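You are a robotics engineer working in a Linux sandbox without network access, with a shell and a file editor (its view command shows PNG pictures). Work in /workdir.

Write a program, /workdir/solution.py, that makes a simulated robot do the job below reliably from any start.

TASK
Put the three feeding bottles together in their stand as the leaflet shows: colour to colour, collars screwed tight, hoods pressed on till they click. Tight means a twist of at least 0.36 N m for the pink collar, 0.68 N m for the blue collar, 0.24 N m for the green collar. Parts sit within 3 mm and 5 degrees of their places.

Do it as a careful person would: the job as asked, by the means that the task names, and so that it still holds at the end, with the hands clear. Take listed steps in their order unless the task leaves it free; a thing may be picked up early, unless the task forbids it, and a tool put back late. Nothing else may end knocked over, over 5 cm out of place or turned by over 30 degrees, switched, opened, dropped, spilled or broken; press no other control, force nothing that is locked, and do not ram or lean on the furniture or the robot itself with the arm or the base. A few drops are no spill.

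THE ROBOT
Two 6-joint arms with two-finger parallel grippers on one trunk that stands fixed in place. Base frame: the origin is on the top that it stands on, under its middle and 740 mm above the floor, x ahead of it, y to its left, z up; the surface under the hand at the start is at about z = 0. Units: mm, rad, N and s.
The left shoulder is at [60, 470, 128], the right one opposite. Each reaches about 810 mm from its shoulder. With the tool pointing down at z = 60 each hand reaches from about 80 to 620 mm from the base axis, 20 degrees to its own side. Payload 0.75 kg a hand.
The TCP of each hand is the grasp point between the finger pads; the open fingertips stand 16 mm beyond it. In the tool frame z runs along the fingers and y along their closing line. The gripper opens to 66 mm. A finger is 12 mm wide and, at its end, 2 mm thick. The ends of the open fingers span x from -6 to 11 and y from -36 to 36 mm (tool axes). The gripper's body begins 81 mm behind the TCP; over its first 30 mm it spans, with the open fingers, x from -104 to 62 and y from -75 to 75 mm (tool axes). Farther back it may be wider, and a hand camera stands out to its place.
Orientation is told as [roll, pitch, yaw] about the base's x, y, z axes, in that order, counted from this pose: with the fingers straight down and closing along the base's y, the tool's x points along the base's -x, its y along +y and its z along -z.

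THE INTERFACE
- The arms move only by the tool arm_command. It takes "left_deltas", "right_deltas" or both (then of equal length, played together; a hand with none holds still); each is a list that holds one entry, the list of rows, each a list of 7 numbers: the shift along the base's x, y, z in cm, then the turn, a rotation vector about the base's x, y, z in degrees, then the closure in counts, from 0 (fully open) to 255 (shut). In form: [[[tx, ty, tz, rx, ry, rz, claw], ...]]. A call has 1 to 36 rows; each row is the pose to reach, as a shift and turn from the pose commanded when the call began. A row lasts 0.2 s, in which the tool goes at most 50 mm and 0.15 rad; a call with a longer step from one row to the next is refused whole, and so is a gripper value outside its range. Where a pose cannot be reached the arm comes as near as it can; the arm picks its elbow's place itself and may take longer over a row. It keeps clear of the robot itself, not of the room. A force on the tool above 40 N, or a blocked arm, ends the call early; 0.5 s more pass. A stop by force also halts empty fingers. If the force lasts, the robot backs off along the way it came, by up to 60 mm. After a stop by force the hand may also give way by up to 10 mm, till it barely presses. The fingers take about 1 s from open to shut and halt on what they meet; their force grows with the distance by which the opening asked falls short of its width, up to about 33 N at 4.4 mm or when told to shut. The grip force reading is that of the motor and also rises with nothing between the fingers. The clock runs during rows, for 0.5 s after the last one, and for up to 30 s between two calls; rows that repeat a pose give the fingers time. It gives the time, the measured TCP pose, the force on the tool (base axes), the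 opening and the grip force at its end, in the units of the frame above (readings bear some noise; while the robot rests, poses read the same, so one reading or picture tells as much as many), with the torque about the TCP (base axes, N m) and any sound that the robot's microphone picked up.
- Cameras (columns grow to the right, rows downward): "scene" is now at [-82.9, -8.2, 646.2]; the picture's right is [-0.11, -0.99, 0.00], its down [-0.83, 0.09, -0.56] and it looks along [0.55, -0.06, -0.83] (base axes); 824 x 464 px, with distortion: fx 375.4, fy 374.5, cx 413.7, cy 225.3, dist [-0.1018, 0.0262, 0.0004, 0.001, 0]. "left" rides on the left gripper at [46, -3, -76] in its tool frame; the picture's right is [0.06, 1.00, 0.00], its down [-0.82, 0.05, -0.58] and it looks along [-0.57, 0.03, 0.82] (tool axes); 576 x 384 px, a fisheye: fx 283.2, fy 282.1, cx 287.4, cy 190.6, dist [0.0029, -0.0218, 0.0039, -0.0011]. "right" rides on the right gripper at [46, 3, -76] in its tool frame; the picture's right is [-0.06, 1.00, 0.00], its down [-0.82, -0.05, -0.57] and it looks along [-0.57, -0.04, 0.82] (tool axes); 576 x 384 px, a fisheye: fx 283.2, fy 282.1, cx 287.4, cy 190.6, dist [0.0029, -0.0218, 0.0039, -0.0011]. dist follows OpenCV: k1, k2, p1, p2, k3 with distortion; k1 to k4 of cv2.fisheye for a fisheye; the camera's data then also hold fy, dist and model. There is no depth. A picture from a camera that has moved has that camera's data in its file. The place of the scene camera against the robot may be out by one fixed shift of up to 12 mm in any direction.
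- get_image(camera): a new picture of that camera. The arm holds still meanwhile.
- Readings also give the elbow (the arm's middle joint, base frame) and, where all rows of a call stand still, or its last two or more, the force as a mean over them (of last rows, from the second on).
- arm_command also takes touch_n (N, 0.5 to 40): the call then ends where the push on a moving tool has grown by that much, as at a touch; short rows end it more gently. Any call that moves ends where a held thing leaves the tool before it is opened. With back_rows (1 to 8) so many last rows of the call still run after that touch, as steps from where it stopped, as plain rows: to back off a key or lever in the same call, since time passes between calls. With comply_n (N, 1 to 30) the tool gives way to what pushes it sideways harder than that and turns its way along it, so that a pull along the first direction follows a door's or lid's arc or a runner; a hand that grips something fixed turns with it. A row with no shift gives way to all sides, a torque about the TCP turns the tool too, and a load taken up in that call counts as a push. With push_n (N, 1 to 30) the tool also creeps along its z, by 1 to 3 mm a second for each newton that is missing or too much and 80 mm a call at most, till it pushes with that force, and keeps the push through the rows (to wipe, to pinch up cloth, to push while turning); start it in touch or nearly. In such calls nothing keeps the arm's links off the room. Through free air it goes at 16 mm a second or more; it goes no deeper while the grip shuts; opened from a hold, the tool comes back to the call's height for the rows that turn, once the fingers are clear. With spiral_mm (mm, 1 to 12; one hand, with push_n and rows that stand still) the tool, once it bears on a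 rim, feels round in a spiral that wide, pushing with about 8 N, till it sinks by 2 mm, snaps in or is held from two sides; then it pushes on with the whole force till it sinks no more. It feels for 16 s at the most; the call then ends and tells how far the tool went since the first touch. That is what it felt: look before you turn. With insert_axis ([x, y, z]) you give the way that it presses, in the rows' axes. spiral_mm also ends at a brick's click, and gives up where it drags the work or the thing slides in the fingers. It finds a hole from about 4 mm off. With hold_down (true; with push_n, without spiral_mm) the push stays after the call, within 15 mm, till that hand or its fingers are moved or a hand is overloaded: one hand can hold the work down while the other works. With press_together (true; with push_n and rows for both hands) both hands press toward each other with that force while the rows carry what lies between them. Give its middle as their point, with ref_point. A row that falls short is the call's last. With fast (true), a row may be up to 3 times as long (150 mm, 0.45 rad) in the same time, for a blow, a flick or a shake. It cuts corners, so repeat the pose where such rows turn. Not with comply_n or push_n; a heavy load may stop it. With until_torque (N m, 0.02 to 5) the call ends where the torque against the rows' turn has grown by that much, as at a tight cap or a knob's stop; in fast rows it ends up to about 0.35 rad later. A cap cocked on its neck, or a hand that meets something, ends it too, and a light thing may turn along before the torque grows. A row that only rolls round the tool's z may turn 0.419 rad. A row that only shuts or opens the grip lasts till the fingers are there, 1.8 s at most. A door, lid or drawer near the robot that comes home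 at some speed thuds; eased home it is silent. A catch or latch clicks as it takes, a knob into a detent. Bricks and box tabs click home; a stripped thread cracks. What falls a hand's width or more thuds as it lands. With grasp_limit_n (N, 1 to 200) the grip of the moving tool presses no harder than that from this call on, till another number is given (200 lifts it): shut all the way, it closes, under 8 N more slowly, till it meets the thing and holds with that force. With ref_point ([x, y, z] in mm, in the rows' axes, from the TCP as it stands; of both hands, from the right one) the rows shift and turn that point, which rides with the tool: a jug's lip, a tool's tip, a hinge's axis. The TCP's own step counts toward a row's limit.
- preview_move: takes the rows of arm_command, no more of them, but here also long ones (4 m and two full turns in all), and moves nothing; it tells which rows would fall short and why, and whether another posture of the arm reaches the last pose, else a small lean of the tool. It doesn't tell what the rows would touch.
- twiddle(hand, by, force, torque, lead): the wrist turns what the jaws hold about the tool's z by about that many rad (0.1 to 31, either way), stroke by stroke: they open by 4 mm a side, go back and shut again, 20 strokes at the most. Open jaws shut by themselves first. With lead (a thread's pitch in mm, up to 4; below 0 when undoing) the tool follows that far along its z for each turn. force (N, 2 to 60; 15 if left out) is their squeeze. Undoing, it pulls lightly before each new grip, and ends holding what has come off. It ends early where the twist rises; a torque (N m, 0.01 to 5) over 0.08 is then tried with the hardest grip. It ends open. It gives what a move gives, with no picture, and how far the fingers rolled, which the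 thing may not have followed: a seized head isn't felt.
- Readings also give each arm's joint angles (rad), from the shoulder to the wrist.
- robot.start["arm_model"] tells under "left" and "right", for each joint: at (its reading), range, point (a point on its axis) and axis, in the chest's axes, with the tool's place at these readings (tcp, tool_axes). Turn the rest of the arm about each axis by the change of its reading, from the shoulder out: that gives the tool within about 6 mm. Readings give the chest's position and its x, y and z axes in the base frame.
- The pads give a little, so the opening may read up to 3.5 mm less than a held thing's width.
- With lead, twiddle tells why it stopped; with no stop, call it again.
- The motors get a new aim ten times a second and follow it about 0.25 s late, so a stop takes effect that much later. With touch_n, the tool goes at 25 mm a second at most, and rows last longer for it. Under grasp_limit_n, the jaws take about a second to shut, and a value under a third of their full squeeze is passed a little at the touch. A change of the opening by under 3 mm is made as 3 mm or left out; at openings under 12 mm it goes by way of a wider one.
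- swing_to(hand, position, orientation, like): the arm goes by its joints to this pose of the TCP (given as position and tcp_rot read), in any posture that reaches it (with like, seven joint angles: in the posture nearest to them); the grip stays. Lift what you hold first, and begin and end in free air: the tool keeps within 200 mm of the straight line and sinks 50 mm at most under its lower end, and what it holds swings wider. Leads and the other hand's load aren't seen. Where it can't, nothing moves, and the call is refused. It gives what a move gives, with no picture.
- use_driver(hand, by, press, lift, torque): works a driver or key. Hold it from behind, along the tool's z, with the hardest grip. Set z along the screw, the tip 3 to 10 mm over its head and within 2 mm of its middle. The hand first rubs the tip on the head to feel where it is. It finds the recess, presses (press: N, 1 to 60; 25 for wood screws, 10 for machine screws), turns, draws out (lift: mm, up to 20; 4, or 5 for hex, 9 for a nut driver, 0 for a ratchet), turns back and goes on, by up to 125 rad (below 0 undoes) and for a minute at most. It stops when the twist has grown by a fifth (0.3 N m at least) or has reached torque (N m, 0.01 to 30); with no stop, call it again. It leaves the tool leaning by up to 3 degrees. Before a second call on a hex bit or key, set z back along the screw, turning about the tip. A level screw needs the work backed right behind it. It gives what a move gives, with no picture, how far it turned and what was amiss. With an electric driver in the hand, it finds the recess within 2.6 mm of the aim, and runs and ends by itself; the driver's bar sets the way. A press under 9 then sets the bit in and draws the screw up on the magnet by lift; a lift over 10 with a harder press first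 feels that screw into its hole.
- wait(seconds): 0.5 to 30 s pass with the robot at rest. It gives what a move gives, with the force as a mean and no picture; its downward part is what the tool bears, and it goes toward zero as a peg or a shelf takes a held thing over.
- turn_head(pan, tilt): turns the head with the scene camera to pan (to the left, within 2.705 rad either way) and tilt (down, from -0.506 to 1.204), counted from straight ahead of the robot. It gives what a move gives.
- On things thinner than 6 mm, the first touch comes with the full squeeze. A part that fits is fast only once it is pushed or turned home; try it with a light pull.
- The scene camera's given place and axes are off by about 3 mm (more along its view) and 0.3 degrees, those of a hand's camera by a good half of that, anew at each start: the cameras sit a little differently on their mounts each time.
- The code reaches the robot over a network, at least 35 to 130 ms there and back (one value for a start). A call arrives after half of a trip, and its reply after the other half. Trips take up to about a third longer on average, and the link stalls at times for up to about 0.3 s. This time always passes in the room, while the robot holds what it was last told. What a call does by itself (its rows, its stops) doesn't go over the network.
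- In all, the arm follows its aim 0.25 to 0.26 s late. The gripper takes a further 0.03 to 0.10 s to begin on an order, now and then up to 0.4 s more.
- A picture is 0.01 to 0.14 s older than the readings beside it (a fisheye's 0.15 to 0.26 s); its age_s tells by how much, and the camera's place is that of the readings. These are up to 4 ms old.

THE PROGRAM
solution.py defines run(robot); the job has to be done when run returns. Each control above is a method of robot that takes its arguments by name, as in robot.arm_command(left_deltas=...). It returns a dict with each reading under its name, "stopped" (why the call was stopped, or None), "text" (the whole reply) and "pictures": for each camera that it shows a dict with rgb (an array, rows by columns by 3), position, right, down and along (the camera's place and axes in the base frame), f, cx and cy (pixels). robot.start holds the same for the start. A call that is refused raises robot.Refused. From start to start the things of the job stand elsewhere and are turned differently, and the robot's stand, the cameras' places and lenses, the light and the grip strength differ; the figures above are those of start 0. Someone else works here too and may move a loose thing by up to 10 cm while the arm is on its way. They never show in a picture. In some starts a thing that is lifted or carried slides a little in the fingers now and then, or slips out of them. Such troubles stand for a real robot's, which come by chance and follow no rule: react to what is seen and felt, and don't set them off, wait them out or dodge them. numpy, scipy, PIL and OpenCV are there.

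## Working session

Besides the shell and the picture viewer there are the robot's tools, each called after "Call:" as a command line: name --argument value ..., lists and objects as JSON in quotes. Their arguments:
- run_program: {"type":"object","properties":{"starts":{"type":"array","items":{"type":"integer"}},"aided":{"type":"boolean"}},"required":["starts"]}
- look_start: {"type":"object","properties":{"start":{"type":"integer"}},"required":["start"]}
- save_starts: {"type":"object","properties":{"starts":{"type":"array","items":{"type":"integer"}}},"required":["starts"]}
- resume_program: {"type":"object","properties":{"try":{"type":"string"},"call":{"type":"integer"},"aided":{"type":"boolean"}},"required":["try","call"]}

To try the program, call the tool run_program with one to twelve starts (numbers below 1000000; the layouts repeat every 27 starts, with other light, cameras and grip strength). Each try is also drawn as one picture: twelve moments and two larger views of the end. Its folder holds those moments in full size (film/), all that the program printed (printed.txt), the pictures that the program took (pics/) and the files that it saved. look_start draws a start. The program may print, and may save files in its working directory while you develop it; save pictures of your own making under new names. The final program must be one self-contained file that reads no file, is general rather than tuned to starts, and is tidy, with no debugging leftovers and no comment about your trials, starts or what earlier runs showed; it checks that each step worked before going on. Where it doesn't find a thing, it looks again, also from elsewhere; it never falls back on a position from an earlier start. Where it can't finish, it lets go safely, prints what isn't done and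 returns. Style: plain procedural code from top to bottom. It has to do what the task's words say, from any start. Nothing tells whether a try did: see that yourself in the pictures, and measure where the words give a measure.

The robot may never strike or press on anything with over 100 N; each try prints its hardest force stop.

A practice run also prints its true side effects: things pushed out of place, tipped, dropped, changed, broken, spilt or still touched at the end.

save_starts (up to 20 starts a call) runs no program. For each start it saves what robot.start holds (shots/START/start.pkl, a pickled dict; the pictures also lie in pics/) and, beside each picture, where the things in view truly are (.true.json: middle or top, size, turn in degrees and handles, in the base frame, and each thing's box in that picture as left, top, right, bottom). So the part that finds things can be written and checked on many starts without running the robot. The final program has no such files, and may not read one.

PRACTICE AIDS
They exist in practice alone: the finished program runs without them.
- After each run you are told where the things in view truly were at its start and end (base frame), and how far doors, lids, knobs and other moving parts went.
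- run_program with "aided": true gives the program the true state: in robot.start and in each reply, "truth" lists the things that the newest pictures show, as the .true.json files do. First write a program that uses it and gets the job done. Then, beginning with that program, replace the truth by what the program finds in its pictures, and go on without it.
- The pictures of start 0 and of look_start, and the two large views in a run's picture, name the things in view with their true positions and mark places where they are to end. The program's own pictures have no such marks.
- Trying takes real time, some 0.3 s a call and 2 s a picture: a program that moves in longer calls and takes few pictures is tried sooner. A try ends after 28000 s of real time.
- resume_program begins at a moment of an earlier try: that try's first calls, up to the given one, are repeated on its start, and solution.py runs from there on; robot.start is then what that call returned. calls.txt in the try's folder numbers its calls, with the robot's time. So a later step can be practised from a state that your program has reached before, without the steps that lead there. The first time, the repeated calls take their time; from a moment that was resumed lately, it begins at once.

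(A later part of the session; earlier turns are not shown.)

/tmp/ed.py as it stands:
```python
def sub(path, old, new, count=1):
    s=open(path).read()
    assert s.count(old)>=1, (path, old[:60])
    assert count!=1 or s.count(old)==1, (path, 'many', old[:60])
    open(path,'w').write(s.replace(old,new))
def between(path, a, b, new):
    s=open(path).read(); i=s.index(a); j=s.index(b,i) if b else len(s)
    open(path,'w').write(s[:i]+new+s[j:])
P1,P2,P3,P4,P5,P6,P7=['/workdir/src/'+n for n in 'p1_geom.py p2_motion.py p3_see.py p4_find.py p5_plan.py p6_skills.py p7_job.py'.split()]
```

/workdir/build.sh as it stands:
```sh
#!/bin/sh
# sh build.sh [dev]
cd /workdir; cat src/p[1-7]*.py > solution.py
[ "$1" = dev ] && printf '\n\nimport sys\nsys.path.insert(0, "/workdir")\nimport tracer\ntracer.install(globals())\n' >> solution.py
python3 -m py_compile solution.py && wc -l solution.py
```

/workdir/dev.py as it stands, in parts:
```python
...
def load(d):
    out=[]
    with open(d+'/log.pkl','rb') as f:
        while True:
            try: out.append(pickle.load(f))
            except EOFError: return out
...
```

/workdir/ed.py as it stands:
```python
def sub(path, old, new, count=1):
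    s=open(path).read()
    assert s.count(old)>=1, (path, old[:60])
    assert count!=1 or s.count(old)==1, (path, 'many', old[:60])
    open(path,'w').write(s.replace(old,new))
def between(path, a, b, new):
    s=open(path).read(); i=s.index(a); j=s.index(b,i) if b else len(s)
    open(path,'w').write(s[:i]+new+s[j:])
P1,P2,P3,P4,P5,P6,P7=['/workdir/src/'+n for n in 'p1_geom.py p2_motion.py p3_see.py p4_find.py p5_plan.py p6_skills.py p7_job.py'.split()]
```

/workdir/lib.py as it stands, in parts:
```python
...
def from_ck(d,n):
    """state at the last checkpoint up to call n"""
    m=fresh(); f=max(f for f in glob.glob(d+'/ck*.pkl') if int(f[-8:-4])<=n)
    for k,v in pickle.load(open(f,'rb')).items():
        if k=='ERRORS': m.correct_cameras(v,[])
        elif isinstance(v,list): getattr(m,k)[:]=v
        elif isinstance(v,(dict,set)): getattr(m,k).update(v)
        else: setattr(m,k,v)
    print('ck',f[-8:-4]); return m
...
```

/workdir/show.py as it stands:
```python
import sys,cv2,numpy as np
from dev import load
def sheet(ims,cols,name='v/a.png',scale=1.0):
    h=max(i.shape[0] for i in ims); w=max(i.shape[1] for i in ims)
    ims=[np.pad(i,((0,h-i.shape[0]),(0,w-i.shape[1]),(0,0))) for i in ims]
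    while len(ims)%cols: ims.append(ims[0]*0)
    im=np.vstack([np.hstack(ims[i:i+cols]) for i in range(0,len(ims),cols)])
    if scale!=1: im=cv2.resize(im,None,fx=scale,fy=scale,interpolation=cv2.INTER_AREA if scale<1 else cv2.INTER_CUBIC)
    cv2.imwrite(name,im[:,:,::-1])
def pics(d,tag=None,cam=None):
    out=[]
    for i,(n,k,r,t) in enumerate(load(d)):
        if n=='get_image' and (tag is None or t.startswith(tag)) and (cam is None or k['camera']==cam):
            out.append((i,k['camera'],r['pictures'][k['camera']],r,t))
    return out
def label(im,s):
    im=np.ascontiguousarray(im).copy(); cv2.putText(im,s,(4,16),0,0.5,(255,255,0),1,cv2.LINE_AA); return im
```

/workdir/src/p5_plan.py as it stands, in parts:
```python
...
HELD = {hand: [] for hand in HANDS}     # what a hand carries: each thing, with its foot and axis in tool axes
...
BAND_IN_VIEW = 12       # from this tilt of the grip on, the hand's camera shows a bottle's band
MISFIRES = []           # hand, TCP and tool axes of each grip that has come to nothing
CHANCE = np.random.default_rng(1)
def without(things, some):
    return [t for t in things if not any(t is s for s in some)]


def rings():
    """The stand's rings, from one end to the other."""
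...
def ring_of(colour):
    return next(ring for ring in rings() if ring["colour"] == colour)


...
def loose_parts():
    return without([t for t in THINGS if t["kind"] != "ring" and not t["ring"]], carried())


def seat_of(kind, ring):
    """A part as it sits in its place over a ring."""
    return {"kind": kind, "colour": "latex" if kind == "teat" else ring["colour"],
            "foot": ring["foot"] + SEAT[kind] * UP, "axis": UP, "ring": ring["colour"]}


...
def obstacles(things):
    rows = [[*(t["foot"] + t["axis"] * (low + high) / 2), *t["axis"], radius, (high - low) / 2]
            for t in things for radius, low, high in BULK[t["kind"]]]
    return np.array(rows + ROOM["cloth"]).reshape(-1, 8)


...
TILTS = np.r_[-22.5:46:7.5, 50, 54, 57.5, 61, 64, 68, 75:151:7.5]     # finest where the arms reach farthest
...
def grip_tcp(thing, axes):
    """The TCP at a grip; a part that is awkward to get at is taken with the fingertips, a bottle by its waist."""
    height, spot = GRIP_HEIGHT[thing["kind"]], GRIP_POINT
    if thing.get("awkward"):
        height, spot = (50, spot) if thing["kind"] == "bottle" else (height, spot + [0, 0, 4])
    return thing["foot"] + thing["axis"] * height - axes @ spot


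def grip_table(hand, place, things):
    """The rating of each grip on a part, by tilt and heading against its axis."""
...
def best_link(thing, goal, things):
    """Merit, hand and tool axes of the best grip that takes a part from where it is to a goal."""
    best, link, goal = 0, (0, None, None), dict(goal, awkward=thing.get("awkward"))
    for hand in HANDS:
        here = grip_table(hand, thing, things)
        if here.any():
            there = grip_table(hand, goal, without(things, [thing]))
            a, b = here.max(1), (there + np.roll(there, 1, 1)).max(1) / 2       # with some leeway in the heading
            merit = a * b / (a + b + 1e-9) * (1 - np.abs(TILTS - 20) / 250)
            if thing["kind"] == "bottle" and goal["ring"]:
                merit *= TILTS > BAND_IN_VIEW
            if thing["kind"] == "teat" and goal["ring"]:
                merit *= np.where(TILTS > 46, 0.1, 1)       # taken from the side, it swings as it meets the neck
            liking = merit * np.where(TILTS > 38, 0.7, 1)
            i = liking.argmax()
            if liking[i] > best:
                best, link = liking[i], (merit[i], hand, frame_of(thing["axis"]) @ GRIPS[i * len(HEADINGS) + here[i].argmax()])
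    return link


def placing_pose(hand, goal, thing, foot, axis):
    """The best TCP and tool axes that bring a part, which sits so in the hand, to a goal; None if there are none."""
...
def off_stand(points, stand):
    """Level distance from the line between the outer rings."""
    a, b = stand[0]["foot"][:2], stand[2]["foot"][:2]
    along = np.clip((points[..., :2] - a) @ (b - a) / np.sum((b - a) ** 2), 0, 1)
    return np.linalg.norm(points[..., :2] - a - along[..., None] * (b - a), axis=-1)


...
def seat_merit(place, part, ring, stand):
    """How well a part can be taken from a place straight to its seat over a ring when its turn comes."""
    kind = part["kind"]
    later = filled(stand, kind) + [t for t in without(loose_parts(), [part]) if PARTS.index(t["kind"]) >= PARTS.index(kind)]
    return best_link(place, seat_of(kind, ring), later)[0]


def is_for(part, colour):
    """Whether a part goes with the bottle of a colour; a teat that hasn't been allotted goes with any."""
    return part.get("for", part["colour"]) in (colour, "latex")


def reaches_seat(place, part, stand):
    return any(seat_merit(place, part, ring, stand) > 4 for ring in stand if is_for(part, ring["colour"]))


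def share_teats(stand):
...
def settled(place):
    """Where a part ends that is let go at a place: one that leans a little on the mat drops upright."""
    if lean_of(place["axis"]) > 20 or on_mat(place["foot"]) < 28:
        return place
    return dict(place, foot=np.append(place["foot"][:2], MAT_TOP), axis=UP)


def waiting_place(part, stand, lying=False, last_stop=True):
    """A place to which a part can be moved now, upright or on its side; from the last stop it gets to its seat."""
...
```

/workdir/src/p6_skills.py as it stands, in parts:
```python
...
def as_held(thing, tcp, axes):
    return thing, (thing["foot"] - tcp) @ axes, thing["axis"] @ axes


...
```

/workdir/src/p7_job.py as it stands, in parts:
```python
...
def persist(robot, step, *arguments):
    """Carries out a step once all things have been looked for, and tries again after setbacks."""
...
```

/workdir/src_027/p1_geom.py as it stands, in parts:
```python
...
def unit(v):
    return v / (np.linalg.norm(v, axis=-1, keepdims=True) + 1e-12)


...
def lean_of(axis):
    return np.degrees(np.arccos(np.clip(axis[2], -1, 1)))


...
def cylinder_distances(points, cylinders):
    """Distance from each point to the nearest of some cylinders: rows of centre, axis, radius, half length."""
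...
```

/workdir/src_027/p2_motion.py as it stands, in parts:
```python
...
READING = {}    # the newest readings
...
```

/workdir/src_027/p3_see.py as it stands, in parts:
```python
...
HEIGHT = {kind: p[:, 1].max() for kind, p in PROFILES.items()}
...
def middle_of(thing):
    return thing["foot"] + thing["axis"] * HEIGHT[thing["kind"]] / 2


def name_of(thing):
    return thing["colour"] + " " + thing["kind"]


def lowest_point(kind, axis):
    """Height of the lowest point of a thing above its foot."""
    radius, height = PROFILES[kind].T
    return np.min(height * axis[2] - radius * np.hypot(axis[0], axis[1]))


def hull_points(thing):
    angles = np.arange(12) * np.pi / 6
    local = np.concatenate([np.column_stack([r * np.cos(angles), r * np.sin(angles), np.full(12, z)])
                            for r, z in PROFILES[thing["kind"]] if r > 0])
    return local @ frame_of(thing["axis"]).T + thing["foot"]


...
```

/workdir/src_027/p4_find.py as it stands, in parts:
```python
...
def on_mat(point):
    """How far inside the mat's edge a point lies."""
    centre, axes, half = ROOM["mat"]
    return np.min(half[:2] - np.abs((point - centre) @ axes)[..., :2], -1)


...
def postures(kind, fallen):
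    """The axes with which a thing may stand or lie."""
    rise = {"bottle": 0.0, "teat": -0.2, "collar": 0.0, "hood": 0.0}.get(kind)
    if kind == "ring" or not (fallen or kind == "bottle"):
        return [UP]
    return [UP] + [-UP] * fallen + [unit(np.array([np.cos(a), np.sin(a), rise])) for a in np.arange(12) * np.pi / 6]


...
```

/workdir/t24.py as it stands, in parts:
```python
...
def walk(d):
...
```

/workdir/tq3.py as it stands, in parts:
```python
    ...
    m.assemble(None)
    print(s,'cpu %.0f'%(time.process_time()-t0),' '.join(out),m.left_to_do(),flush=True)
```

```bash
cd /workdir && ls /tmp/f21/ck* | head -12; cat > t82.py <<'EOF'
from lib import *
np.set_printoptions(precision=2,suppress=True,linewidth=200)
m=from_ck('/tmp/f21',260)
part=[t for t in m.loose_parts() if t['kind']=='teat'][0]; print(part, m.MISFIRES)
print([(m.name_of(t),t['foot'].round()) for t in m.loose_parts()])
seat=m.seat_of('teat',m.ring_of('green'))
for awk in (False,True):
  part['awkward']=awk
  for hand in m.HANDS:
    a=m.grip_table(hand,part,m.THINGS); b=m.grip_table(hand,dict(seat,awkward=awk),m.without(m.THINGS,[part]))
    print(awk,hand); print(np.column_stack([m.TILTS,a.max(1),(a>0).sum(1),b.max(1),(b>0).sum(1)])[a.any(1)])
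part['awkward']=False
for manner in [(),(False,False),(True,),(True,False)]:
    t0=time.process_time(); print(manner,m.waiting_place(part,m.rings(),*manner),time.process_time()-t0)
print(m.postures('teat',True))
EOF
OMP_NUM_THREADS=1 python3 t82.py
```

```text
/tmp/f21/ck0032.pkl
/tmp/f21/ck0050.pkl
/tmp/f21/ck0075.pkl
/tmp/f21/ck0100.pkl
/tmp/f21/ck0124.pkl
/tmp/f21/ck0148.pkl
/tmp/f21/ck0193.pkl
/tmp/f21/ck0270.pkl
/tmp/f21/ck0307.pkl
/tmp/f21/ck0332.pkl
/tmp/f21/ck0355.pkl
/tmp/f21/ck0405.pkl
ck 0193
{'kind': 'teat', 'colour': 'latex', 'axis': array([-0.42,  0.89, -0.19]), 'foot': array([ 511.9 , -152.28,   29.41]), 'ring': None, 'unsure': True, 'for': 'green', 'shown': True} [('right', array([ 601.23, -259.47,   40.19]), array([[-0.92,  0.  ,  0.38],
       [-0.  ,  1.  , -0.  ],
       [-0.38, -0.  , -0.92]]))]
[('pink hood', array([ 523., -337.,    8.])), ('pink collar', array([507., 175.,   8.])), ('blue hood', array([513., 309.,   8.])), ('blue collar', array([600., 275.,   8.])), ('green collar', array([ 554., -172.,    8.])), ('green hood', array([381., 176.,   8.])), ('latex teat', array([ 512., -152.,   29.]))]
False left
[]
False right
[[120.    12.68   1.     0.     0.  ]
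 [127.5   22.59   4.     0.     0.  ]
 [135.    24.72   4.     0.     0.  ]
 [142.5   21.65   3.     0.     0.  ]
 [150.    20.37   2.     0.     0.  ]]
True left
[]
True right
[[120.    20.16   2.     0.     0.  ]
 [127.5   26.64   5.     0.     0.  ]
 [135.    26.54   5.     0.     0.  ]
 [142.5   25.76   5.     0.     0.  ]
 [150.    22.81   4.     0.     0.  ]]
() None 4.462204247
(False, False) None 4.901728992000001
(True,) None 4.4330314730000016
(True, False) {'kind': 'teat', 'colour': 'latex', 'foot': array([ 397.45, -285.  ,   29.57]), 'axis': array([ 0.98,  0.  , -0.2 ]), 'ring': None} 0.10953070499999917
[array([0., 0., 1.]), array([-0., -0., -1.]), array([ 0.98,  0.  , -0.2 ]), array([ 0.85,  0.49, -0.2 ]), array([ 0.49,  0.85, -0.2 ]), array([ 0.  ,  0.98, -0.2 ]), array([-0.49,  0.85, -0.2 ]), array([-0.85,  0.49, -0.2 ]), array([-0.98,  0.  , -0.2 ]), array([-0.85, -0.49, -0.2 ]), array([-0.49, -0.85, -0.2 ]), array([-0.  , -0.98, -0.2 ]), array([ 0.49, -0.85, -0.2 ]), array([ 0.85, -0.49, -0.2 ])]
```

```bash
cd /workdir && sed -n 1,40p src/p3*.py; grep -n -A8 "^def postures" src/p4*.py
```

```text
# ---------------------------------------------------------------- shapes

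COLOURS = ("pink", "blue", "green")
MAT_TOP, PLATE_TOP = 8.0, 18.0

# Cross-sections: radius and height above the foot, anticlockwise.
PROFILES = {kind: np.array(points, float) for kind, points in {
    "ring": [(28, 0), (32, 0), (32.1, 22), (28, 22)],
    "bottle": [(0, 0), (26.5, 0), (26.8, 8), (25.6, 42), (27, 77), (27, 94), (20.3, 107), (20.3, 125), (0, 125)],
    "teat": [(0, 0), (14, 0), (17, 4), (17, 6), (20, 6), (20.2, 9), (14.6, 9), (14.6, 21.3), (12.2, 27),
             (7.9, 31), (5.2, 33.3), (5.6, 40), (4.7, 44), (2.4, 46), (0, 46)],
    "collar": [(22, 0), (27.3, 0), (27.5, 16), (24, 16), (23.7, 22.7), (15.7, 23), (15.7, 17), (22, 17)],
    "hood": [(0, 0), (26.8, 0), (27, 27.5), (20.2, 46), (12.5, 48.5), (0, 48.5)]}.items()}
HEIGHT = {kind: p[:, 1].max() for kind, p in PROFILES.items()}
RADIUS = {kind: p[:, 0].max() for kind, p in PROFILES.items()}
BAND = (77.0, 94.0)     # the only coloured stretch of a bottle

THINGS = []     # each: kind, colour, foot, axis, and the ring that it is seated over, if any
ROOM = {}       # the mat, the leaflet and the cloth


def middle_of(thing):
    return thing["foot"] + thing["axis"] * HEIGHT[thing["kind"]] / 2


def name_of(thing):
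    return thing["colour"] + " " + thing["kind"]


def lowest_point(kind, axis):
    """Height of the lowest point of a thing above its foot."""
    radius, height = PROFILES[kind].T
    return np.min(height * axis[2] - radius * np.hypot(axis[0], axis[1]))


def hull_points(thing):
    angles = np.arange(12) * np.pi / 6
    local = np.concatenate([np.column_stack([r * np.cos(angles), r * np.sin(angles), np.full(12, z)])
121:def postures(kind, fallen):
122-    """The axes with which a thing may stand or lie."""
123-    rise = {"bottle": 0.0, "teat": -0.2, "collar": 0.0, "hood": 0.0}.get(kind)
124-    if kind == "ring" or not (fallen or kind == "bottle"):
125-        return [UP]
126-    return [UP] + [-UP] * fallen + [unit(np.array([np.cos(a), np.sin(a), rise])) for a in np.arange(12) * np.pi / 6]
127-
128-
129-def views_of(thing, views, count=6):
```

```bash
cd /workdir && cat > /tmp/e.py <<'EOF'
from ed import *
sub(P5,'''def reaches_seat(place, part, stand):
    return any(seat_merit(place, part, ring, stand) > 4 for ring in stand if is_for(part, ring["colour"]))
''','''def reaches_seat(place, part, stand):
    enough = 4 * (SIDE_GRIP if part["kind"] == "teat" and lean_of(place["axis"]) > 60 else 1)
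    return any(seat_merit(place, part, ring, stand) > enough for ring in stand if is_for(part, ring["colour"]))
''')
sub(P5,'''                merit *= np.where(TILTS > 46, 0.1, 1)       # taken from the side, it swings as it meets the neck
''','''                merit *= np.where(TILTS > 46, SIDE_GRIP, 1)
''')
sub(P5,'''MISFIRES = []  ''','''SIDE_GRIP = 0.1         # the worth of a grip from the side on a teat, which then swings as it meets the neck
MISFIRES = []  ''')
EOF
PYTHONPATH=. python3 /tmp/e.py
cat > tq4.py <<'EOF'
"""planning only: can a dropped part be brought to its seat?  tq4.py KIND SEED COUNT"""
from lib import *
import copy
np.set_printoptions(precision=0,suppress=True,linewidth=200)
kind,seed,count=sys.argv[1],int(sys.argv[2]),int(sys.argv[3]); g=np.random.default_rng(seed)
runs=sorted(glob.glob('runs/027_start*'))
import io,contextlib
n=0
while n<count:
    d=runs[g.integers(len(runs))]; cks=[]
    for f in sorted(glob.glob(d+'/ck*.pkl')):
        T=pickle.load(open(f,'rb'))['THINGS']; k=sum(1 for t in T if t['ring'])
        if k//3==['bottle','teat','collar','hood'].index(kind) and (k or any(t.get('carried') for t in T)) and len(T)==15: cks.append(int(f[-8:-4]))
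    if not cks: continue
    with contextlib.redirect_stdout(io.StringIO()): m=from_ck(d,cks[g.integers(len(cks))])
    m.MISFIRES.clear(); m.READING['clock']=0
    for h in m.HANDS: m.HELD[h]=[]
    part=[t for t in m.loose_parts() if t['kind']==kind]; part=part[g.integers(len(part))]
    seat=m.rings()[g.integers(3)]['foot']; was=part['foot']
    for _ in range(200):
        a=g.random()*6.283; ax=m.unit(np.array([np.cos(a),np.sin(a),-0.2*(kind=='teat')]))
        if kind in('collar','hood') and g.random()<0.5: ax=-m.UP
        c=was+g.random()*(seat-was)+g.normal(0,45,3); foot=c-ax*m.HEIGHT[kind]/2; foot[2]=8-m.lowest_point(kind,ax)
        u=dict(part,foot=foot,axis=ax)
        if m.on_mat(m.middle_of(u))>25 and m.cylinder_distances(m.hull_points(u),m.obstacles(m.without(m.THINGS,[part]))).min()>1: break
    part.update(foot=foot,axis=ax,moves=0); n+=1; out=[]; t0=time.process_time(); c=m.middle_of(part)
    def transfer(robot,p,goal):
        merit,hand,axes=m.best_link(p,goal,m.THINGS); tilt=np.degrees(np.arccos(-axes[:,2]@p['axis']))
        assert m.placing_pose(hand,goal,*m.as_held(p,m.grip_tcp(p,axes),axes)) is not None
        if not goal['ring']: out.append('%s>%s%s/%.0f'%(hand[0],p['kind'][0],'*'*(p is part),m.lean_of(goal['axis'])))
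        elif p is part: out.append('%s:t%.0f m%.1f'%(hand[0],tilt,merit))
        p.update(goal if goal['ring'] else m.settled(goal),awkward=False,clicked=True)
    m.transfer=transfer
    for _ in range(2):
        for col in m.COLOURS: m.persist(None,m.seat_part,kind,col)
    print('OK  ' if part['ring'] else 'FAIL',d[-3:],c[:2],'dir %.0f/%.0f'%(np.degrees(a),m.lean_of(ax)),'off %.0f'%m.off_stand(c,m.rings()),' '.join(out),'cpu %.0f'%(time.process_time()-t0),flush=True)
EOF
export OMP_NUM_THREADS=1
timeout 560 python3 tq4.py teat 1 25 > /tmp/a.log 2>&1 &
timeout 560 python3 tq4.py teat 2 25 > /tmp/b.log 2>&1 &
wait; cat /tmp/a.log /tmp/b.log
```

```text
OK   421 [585. -90.] dir 147/101 off 146 r>t*/0 r:t38 m13.9 cpu 3
OK   428 [ 568. -238.] dir 109/101 off 195 r>c/0 r>t*/9 r:t23 m14.8 cpu 11
OK   425 [610. 106.] dir 312/101 off 93 l>t*/101 l>t*/17 l:t38 m13.9 cpu 15
OK   429 [ 552. -153.] dir 88/101 off 104 r:t113 m0.5 cpu 8
OK   411 [476. 135.] dir 135/101 off 75 l>t*/0 l:t38 m13.8 cpu 2
OK   407 [ 536. -153.] dir 279/101 off 92 r>t*/0 r:t23 m14.8 cpu 4
OK   427 [433. -23.] dir 188/101 off 87 r>t*/17 r:t23 m14.8 cpu 10
OK   405 [534. -56.] dir 130/101 off 111 r:t98 m0.7 cpu 8
OK   428 [ 522. -168.] dir 350/101 off 117 r>t*/17 r:t23 m14.8 cpu 9
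OK   421 [444. -68.] dir 290/101 off 99 r>t*/0 r:t38 m13.9 cpu 3
OK   405 [ 440. -177.] dir 172/101 off 235 r>t*/9 l:t30 m10.4 cpu 25
OK   418 [ 475. -173.] dir 218/101 off 89 r>t*/0 r:t38 m13.2 cpu 1
OK   418 [ 414. -261.] dir 220/101 off 163 r>t*/0 r:t38 m13.2 cpu 2
OK   416 [ 432. -143.] dir 35/101 off 79 r:t113 m0.8 cpu 6
OK   431 [461. 130.] dir 149/101 off 95 l>t*/0 l:t38 m13.6 cpu 5
OK   427 [498. -27.] dir 227/101 off 59 l>t*/17 l:t45 m12.5 cpu 10
OK   405 [ 561. -171.] dir 249/101 off 228 r>t*/0 r:t38 m10.2 cpu 4
OK   427 [ 525. -152.] dir 50/101 off 67 r:t113 m0.6 cpu 5
OK   431 [422. 190.] dir 96/101 off 154 l>t*/0 l:t38 m13.6 cpu 4
OK   405 [ 524. -189.] dir 299/101 off 244 r>t*/0 r:t38 m13.9 cpu 2
OK   411 [425. 133.] dir 172/101 off 74 l>h/0 l>t*/17 l:t38 m13.9 cpu 7
OK   431 [ 602. -131.] dir 109/101 off 170 r:t105 m0.5 cpu 6
OK   425 [ 604. -104.] dir 228/101 off 160 r>t*/0 r:t38 m13.9 cpu 1
OK   431 [533. -58.] dir 340/101 off 89 r:t105 m0.6 cpu 6
/workdir/tq4.py:28: RuntimeWarning: invalid value encountered in arccos
  merit,hand,axes=m.best_link(p,goal,m.THINGS); tilt=np.degrees(np.arccos(-axes[:,2]@p['axis']))
OK   427 [ 541. -292.] dir 90/101 off 202 r>t*/9 r:t23 m14.8 cpu 8
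OK   429 [ 472. -200.] dir 293/101 off 141 r>t*/0 r:t23 m14.8 cpu 5
OK   429 [ 462. -190.] dir 237/101 off 130 r>t*/0 r:t23 m14.8 cpu 6
OK   431 [ 511. -111.] dir 348/101 off 144 r>t*/17 r:t38 m13.9 cpu 9
OK   425 [578. -72.] dir 306/101 off 120 r>t*/0 r:t38 m13.9 cpu 2
OK   421 [ 440. -135.] dir 122/101 off 163 r>t*/9 r:t23 m14.8 cpu 9
OK   421 [ 511. -113.] dir 276/101 off 155 r>t*/0 r:t38 m13.9 cpu 3
OK   421 [ 413. -172.] dir 41/101 off 194 r>t*/17 r:t23 m14.8 cpu 9
OK   425 [425. 130.] dir 182/101 off 59 l:t105 m0.5 cpu 5
OK   407 [ 414. -194.] dir 334/101 off 91 r>t*/0 r:t23 m14.8 cpu 6
OK   426 [483.  76.] dir 327/101 off 113 l:t105 m0.8 cpu 5
OK   407 [ 426. -292.] dir 23/101 off 189 r>t*/0 r:t23 m14.8 cpu 2
OK   431 [508. -55.] dir 223/101 off 86 r>t*/0 r:t30 m14.4 cpu 1
OK   428 [ 474. -273.] dir 285/101 off 212 r>c/0 r>t*/9 r:t23 m14.8 cpu 9
OK   426 [405. -86.] dir 326/101 off 61 r>t*/0 r:t38 m13.9 cpu 2
OK   425 [ 554. -253.] dir 251/101 off 296 r>t*/0 r:t38 m13.9 cpu 2
OK   407 [ 463. -181.] dir 256/101 off 95 r>t*/0 r:t23 m14.8 cpu 4
OK   429 [ 437. -262.] dir 85/101 off 198 r>t*/9 r:t23 m14.8 cpu 9
OK   416 [ 563. -141.] dir 156/101 off 65 r>t*/0 r:t23 m14.8 cpu 2
OK   421 [ 445. -113.] dir 157/101 off 143 r>t*/0 r:t23 m14.8 cpu 4
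OK   426 [ 516. -140.] dir 25/101 off 93 r>c/0 r:t105 m0.8 cpu 5
OK   431 [431. -61.] dir 262/101 off 97 r:t58 m1.3 cpu 17
OK   416 [ 602. -195.] dir 112/101 off 129 r:t113 m0.7 cpu 6
/workdir/tq4.py:28: RuntimeWarning: invalid value encountered in arccos
  merit,hand,axes=m.best_link(p,goal,m.THINGS); tilt=np.degrees(np.arccos(-axes[:,2]@p['axis']))
OK   427 [ 606. -254.] dir 280/101 off 192 r>t*/0 r:t23 m14.8 cpu 4
OK   411 [607. 181.] dir 88/101 off 137 l>t*/0 l:t38 m13.9 cpu 2
OK   425 [ 520. -255.] dir 118/101 off 299 r>t*/0 r:t38 m13.9 cpu 2
```

```bash
cd /workdir && export OMP_NUM_THREADS=1
(timeout 270 python3 tq4.py collar 1 25; timeout 270 python3 tq4.py bottle 1 20) > /tmp/a.log 2>&1 &
timeout 550 python3 tq4.py hood 2 40 > /tmp/b.log 2>&1 &
wait; cat /tmp/a.log /tmp/b.log | grep -v "arccos"
```

```text
OK   421 [600. -14.] dir 198/180 off 83 r>c*/90 r:t75 m11.4 cpu 14
OK   407 [404.  24.] dir 184/90 off 118 l:t83 m11.2 cpu 1
OK   429 [491.  21.] dir 77/90 off 76 l:t45 m12.8 cpu 1
OK   418 [ 456. -163.] dir 212/180 off 76 r>c*/90 r:t75 m10.4 cpu 12
OK   421 [565. -87.] dir 239/180 off 137 r>c*/90 r:t75 m11.4 cpu 15
OK   411 [434.  -3.] dir 350/90 off 65 r:t75 m7.6 cpu 0
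OK   418 [424. -12.] dir 111/180 off 78 l>h/0 l>c*/90 l:t75 m10.6 cpu 18
OK   428 [ 498. -234.] dir 137/180 off 179 r>c*/90 r:t68 m12.0 cpu 12
OK   428 [ 544. -156.] dir 306/90 off 110 r:t45 m13.3 cpu 1
OK   418 [529.  38.] dir 134/180 off 108 l>h/0 l>c*/90 l:t68 m11.7 cpu 17
OK   427 [565.  -5.] dir 43/180 off 79 l>c*/90 l:t83 m6.9 cpu 10
OK   426 [ 555. -157.] dir 247/180 off 112 r>c*/90 r:t61 m12.2 cpu 11
OK   418 [553. 155.] dir 347/90 off 221 l:t98 m9.3 cpu 0
OK   421 [550. -54.] dir 207/90 off 103 r:t45 m12.4 cpu 0
OK   421 [ 616. -112.] dir 24/180 off 176 r>c*/90 r:t75 m11.4 cpu 12
OK   416 [616. 187.] dir 230/180 off 270 l>c*/90 l:t61 m11.9 cpu 12
OK   416 [586.  22.] dir 172/90 off 104 l:t45 m13.3 cpu 0
OK   416 [549.  28.] dir 63/180 off 104 l>c*/90 l:t68 m11.8 cpu 13
OK   416 [553.  23.] dir 138/90 off 97 l:t45 m11.4 cpu 0
OK   405 [490. -31.] dir 341/90 off 89 r:t75 m9.5 cpu 0
OK   416 [497.  27.] dir 195/180 off 94 l>c*/90 l:t68 m11.8 cpu 12
OK   418 [504.  12.] dir 76/90 off 87 l:t58 m12.0 cpu 0
OK   421 [543. 155.] dir 255/180 off 107 l>h/0 l>h/0 l>h/0 l>c*/90 l:t90 m9.6 cpu 19
OK   428 [435.  42.] dir 47/90 off 105 l:t45 m12.9 cpu 1
OK   428 [498. 195.] dir 333/180 off 244 l>c*/90 l:t64 m11.2 cpu 11
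OK   421 [486. -86.] dir 147/90 off 122 r:t61 m11.4 cpu 0
OK   428 [574.  33.] dir 349/90 off 84 l>b*/90 l:t64 m12.2 cpu 4
OK   418 [ 430. -177.] dir 3/90 off 82 r:t64 m10.9 cpu 0
OK   421 [463. 262.] dir 135/90 off 222 l:t68 m12.1 cpu 1
OK   425 [ 391. -314.] dir 152/90 off 383 r:t68 m8.5 cpu 1
OK   425 [449. -93.] dir 262/90 off 154 r:t54 m10.4 cpu 0
OK   405 [ 376. -306.] dir 258/90 off 368 r:t38 m12.4 cpu 1
OK   427 [ 472. -190.] dir 35/90 off 82 r:t90 m8.6 cpu 1
OK   405 [ 492. -153.] dir 56/90 off 211 r:t90 m5.8 cpu 0
OK   418 [ 387. -313.] dir 318/90 off 209 r:t68 m11.8 cpu 0
OK   416 [ 533. -194.] dir 271/90 off 118 r:t68 m11.6 cpu 1
OK   421 [ 389. -307.] dir 168/90 off 326 r:t38 m11.2 cpu 0
OK   421 [ 401. -222.] dir 272/90 off 242 r:t45 m13.2 cpu 0
OK   428 [ 479. -149.] dir 172/90 off 89 r:t58 m11.7 cpu 0
OK   421 [ 468. -321.] dir 195/90 off 350 r:t38 m11.0 cpu 0
OK   428 [ 384. -378.] dir 14/90 off 302 r:t61 m12.4 cpu 0
OK   418 [ 568. -172.] dir 245/90 off 107 r:t64 m11.1 cpu 0
OK   405 [479. -61.] dir 141/90 off 119 r:t75 m10.7 cpu 0
OK   416 [ 445. -244.] dir 231/90 off 178 r:t45 m13.5 cpu 1
OK   428 [440.  10.] dir 200/90 off 73 l:t75 m9.9 cpu 1
OK   429 [ 502. -211.] dir 293/180 off 156 r>h*/90 r:t68 m11.3 cpu 14
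OK   425 [444. 220.] dir 202/180 off 147 l>h*/90 l:t64 m11.2 cpu 12
OK   431 [626.  44.] dir 299/180 off 83 l>h*/90 l:t68 m11.9 cpu 10
OK   427 [ 442. -270.] dir 213/90 off 146 r:t45 m12.2 cpu 0
OK   405 [468. 173.] dir 182/90 off 111 l:t45 m12.2 cpu 0
OK   428 [457. 157.] dir 282/180 off 215 l>h*/90 l:t61 m11.1 cpu 13
OK   425 [492.  -8.] dir 327/90 off 68 r:t75 m9.2 cpu 0
OK   421 [454. 115.] dir 164/90 off 76 l:t61 m7.8 cpu 0
OK   411 [395. 150.] dir 221/180 off 82 l>h*/90 l:t64 m11.5 cpu 11
OK   426 [470. 118.] dir 201/90 off 155 l:t90 m8.7 cpu 0
OK   428 [398. 219.] dir 242/180 off 288 l>h*/90 l:t61 m11.2 cpu 13
FAIL 429 [399.   4.] dir 96/180 off 70  cpu 0
FAIL 431 [496. 194.] dir 262/90 off 163  cpu 0
OK   425 [ 513. -240.] dir 252/180 off 286 r>h*/90 r:t68 m11.4 cpu 17
OK   405 [591. 128.] dir 171/180 off 86 l>h*/90 l:t61 m11.7 cpu 10
FAIL 411 [494. 248.] dir 88/90 off 190  cpu 0
OK   427 [617.  81.] dir 54/180 off 184 l>h*/90 l:t75 m9.5 cpu 12
OK   407 [411.  71.] dir 127/90 off 161 l:t50 m12.8 cpu 0
OK   431 [ 430. -265.] dir 266/180 off 301 r>h*/90 r:t64 m11.2 cpu 17
OK   421 [573. 244.] dir 18/90 off 193 l:t75 m10.6 cpu 0
FAIL 405 [480. 163.] dir 39/180 off 105  cpu 0
FAIL 405 [394. 142.] dir 261/180 off 80  cpu 0
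OK   421 [382. 151.] dir 174/90 off 123 l:t75 m10.9 cpu 0
OK   427 [403.  60.] dir 80/90 off 174 l:t50 m12.8 cpu 0
OK   411 [599. 147.] dir 47/180 off 97 l>h*/90 l:t64 m11.5 cpu 9
OK   425 [436. -96.] dir 323/180 off 165 r>h*/90 r:t75 m10.1 cpu 18
OK   426 [425. 102.] dir 356/90 off 129 l:t83 m8.9 cpu 0
OK   416 [452.  81.] dir 71/180 off 145 l>h*/90 l:t64 m11.8 cpu 15
OK   411 [453. 151.] dir 79/180 off 84 l>h*/90 l:t64 m11.4 cpu 11
FAIL 411 [412. 158.] dir 134/180 off 95  cpu 0
FAIL 425 [442. -48.] dir 220/90 off 112  cpu 0
OK   425 [505. 282.] dir 237/90 off 219 l:t58 m11.9 cpu 1
FAIL 418 [445.   1.] dir 146/90 off 89  cpu 0
OK   431 [431. 118.] dir 292/90 off 79 l:t105 m6.9 cpu 0
FAIL 426 [ 418. -280.] dir 1/90 off 249  cpu 0
OK   426 [500.  75.] dir 93/90 off 118 l:t90 m7.9 cpu 0
FAIL 407 [435.  79.] dir 243/180 off 159  cpu 0
OK   429 [473.  71.] dir 277/90 off 128 l:t98 m8.1 cpu 0
OK   427 [480. 109.] dir 279/90 off 192 l:t83 m8.4 cpu 0
FAIL 405 [422. 135.] dir 308/90 off 72  cpu 0
```

```bash
cd /workdir && export OMP_NUM_THREADS=1
sed -i "s/^    m.MISFIRES.clear(); m.READING\['clock'\]=0/&\n    for t in m.THINGS: t['tight']=True/" tq4.py
timeout 550 python3 tq4.py hood 2 40 > /tmp/b.log 2>&1 &
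sh build.sh dev; python3 fake.py 0.5 12 > /tmp/a.log 2>&1
wait; cat /tmp/a.log; grep -c OK /tmp/b.log; grep FAIL /tmp/b.log; grep Setback /tmp/f12/out.txt
```

```text
2367 solution.py
setbacks 0 bugs 0 undone 0
12 clock 703 calls 581 [(4, [np.float64(0.76)], True), (4, [np.float64(1.04)], True), (4, [np.float64(0.79)], True)] hits 0
40
```

```bash
cd /workdir && sh build.sh && ls resume.txt 2>&1; grep -n -i -E "tracer|pickle|open\(|truth|/workdir|debug|trial run|start [0-9]" solution.py; grep -n "print(" solution.py; cp -r src src_028 && cp solution.py src_028/solution_clean.txt; python3 -c "
import ast,re
s=open('solution.py').read(); t=ast.parse(s)
for n in t.body:
    names=[n.name] if isinstance(n,(ast.FunctionDef,ast.ClassDef)) else [x.id for a in getattr(n,'targets',[]) for x in ast.walk(a) if isinstance(x,ast.Name)]
    for k in names:
        if len(re.findall(r'\b'+k+r'\b',s))<2: print('unused',k)
print(max(map(len,s.splitlines())))"
```

```text
2361 solution.py
ls: cannot access 'resume.txt': No such file or directory
2210:        print("Setback:", setback)
2361:        print("Not done:", undone)
134
```

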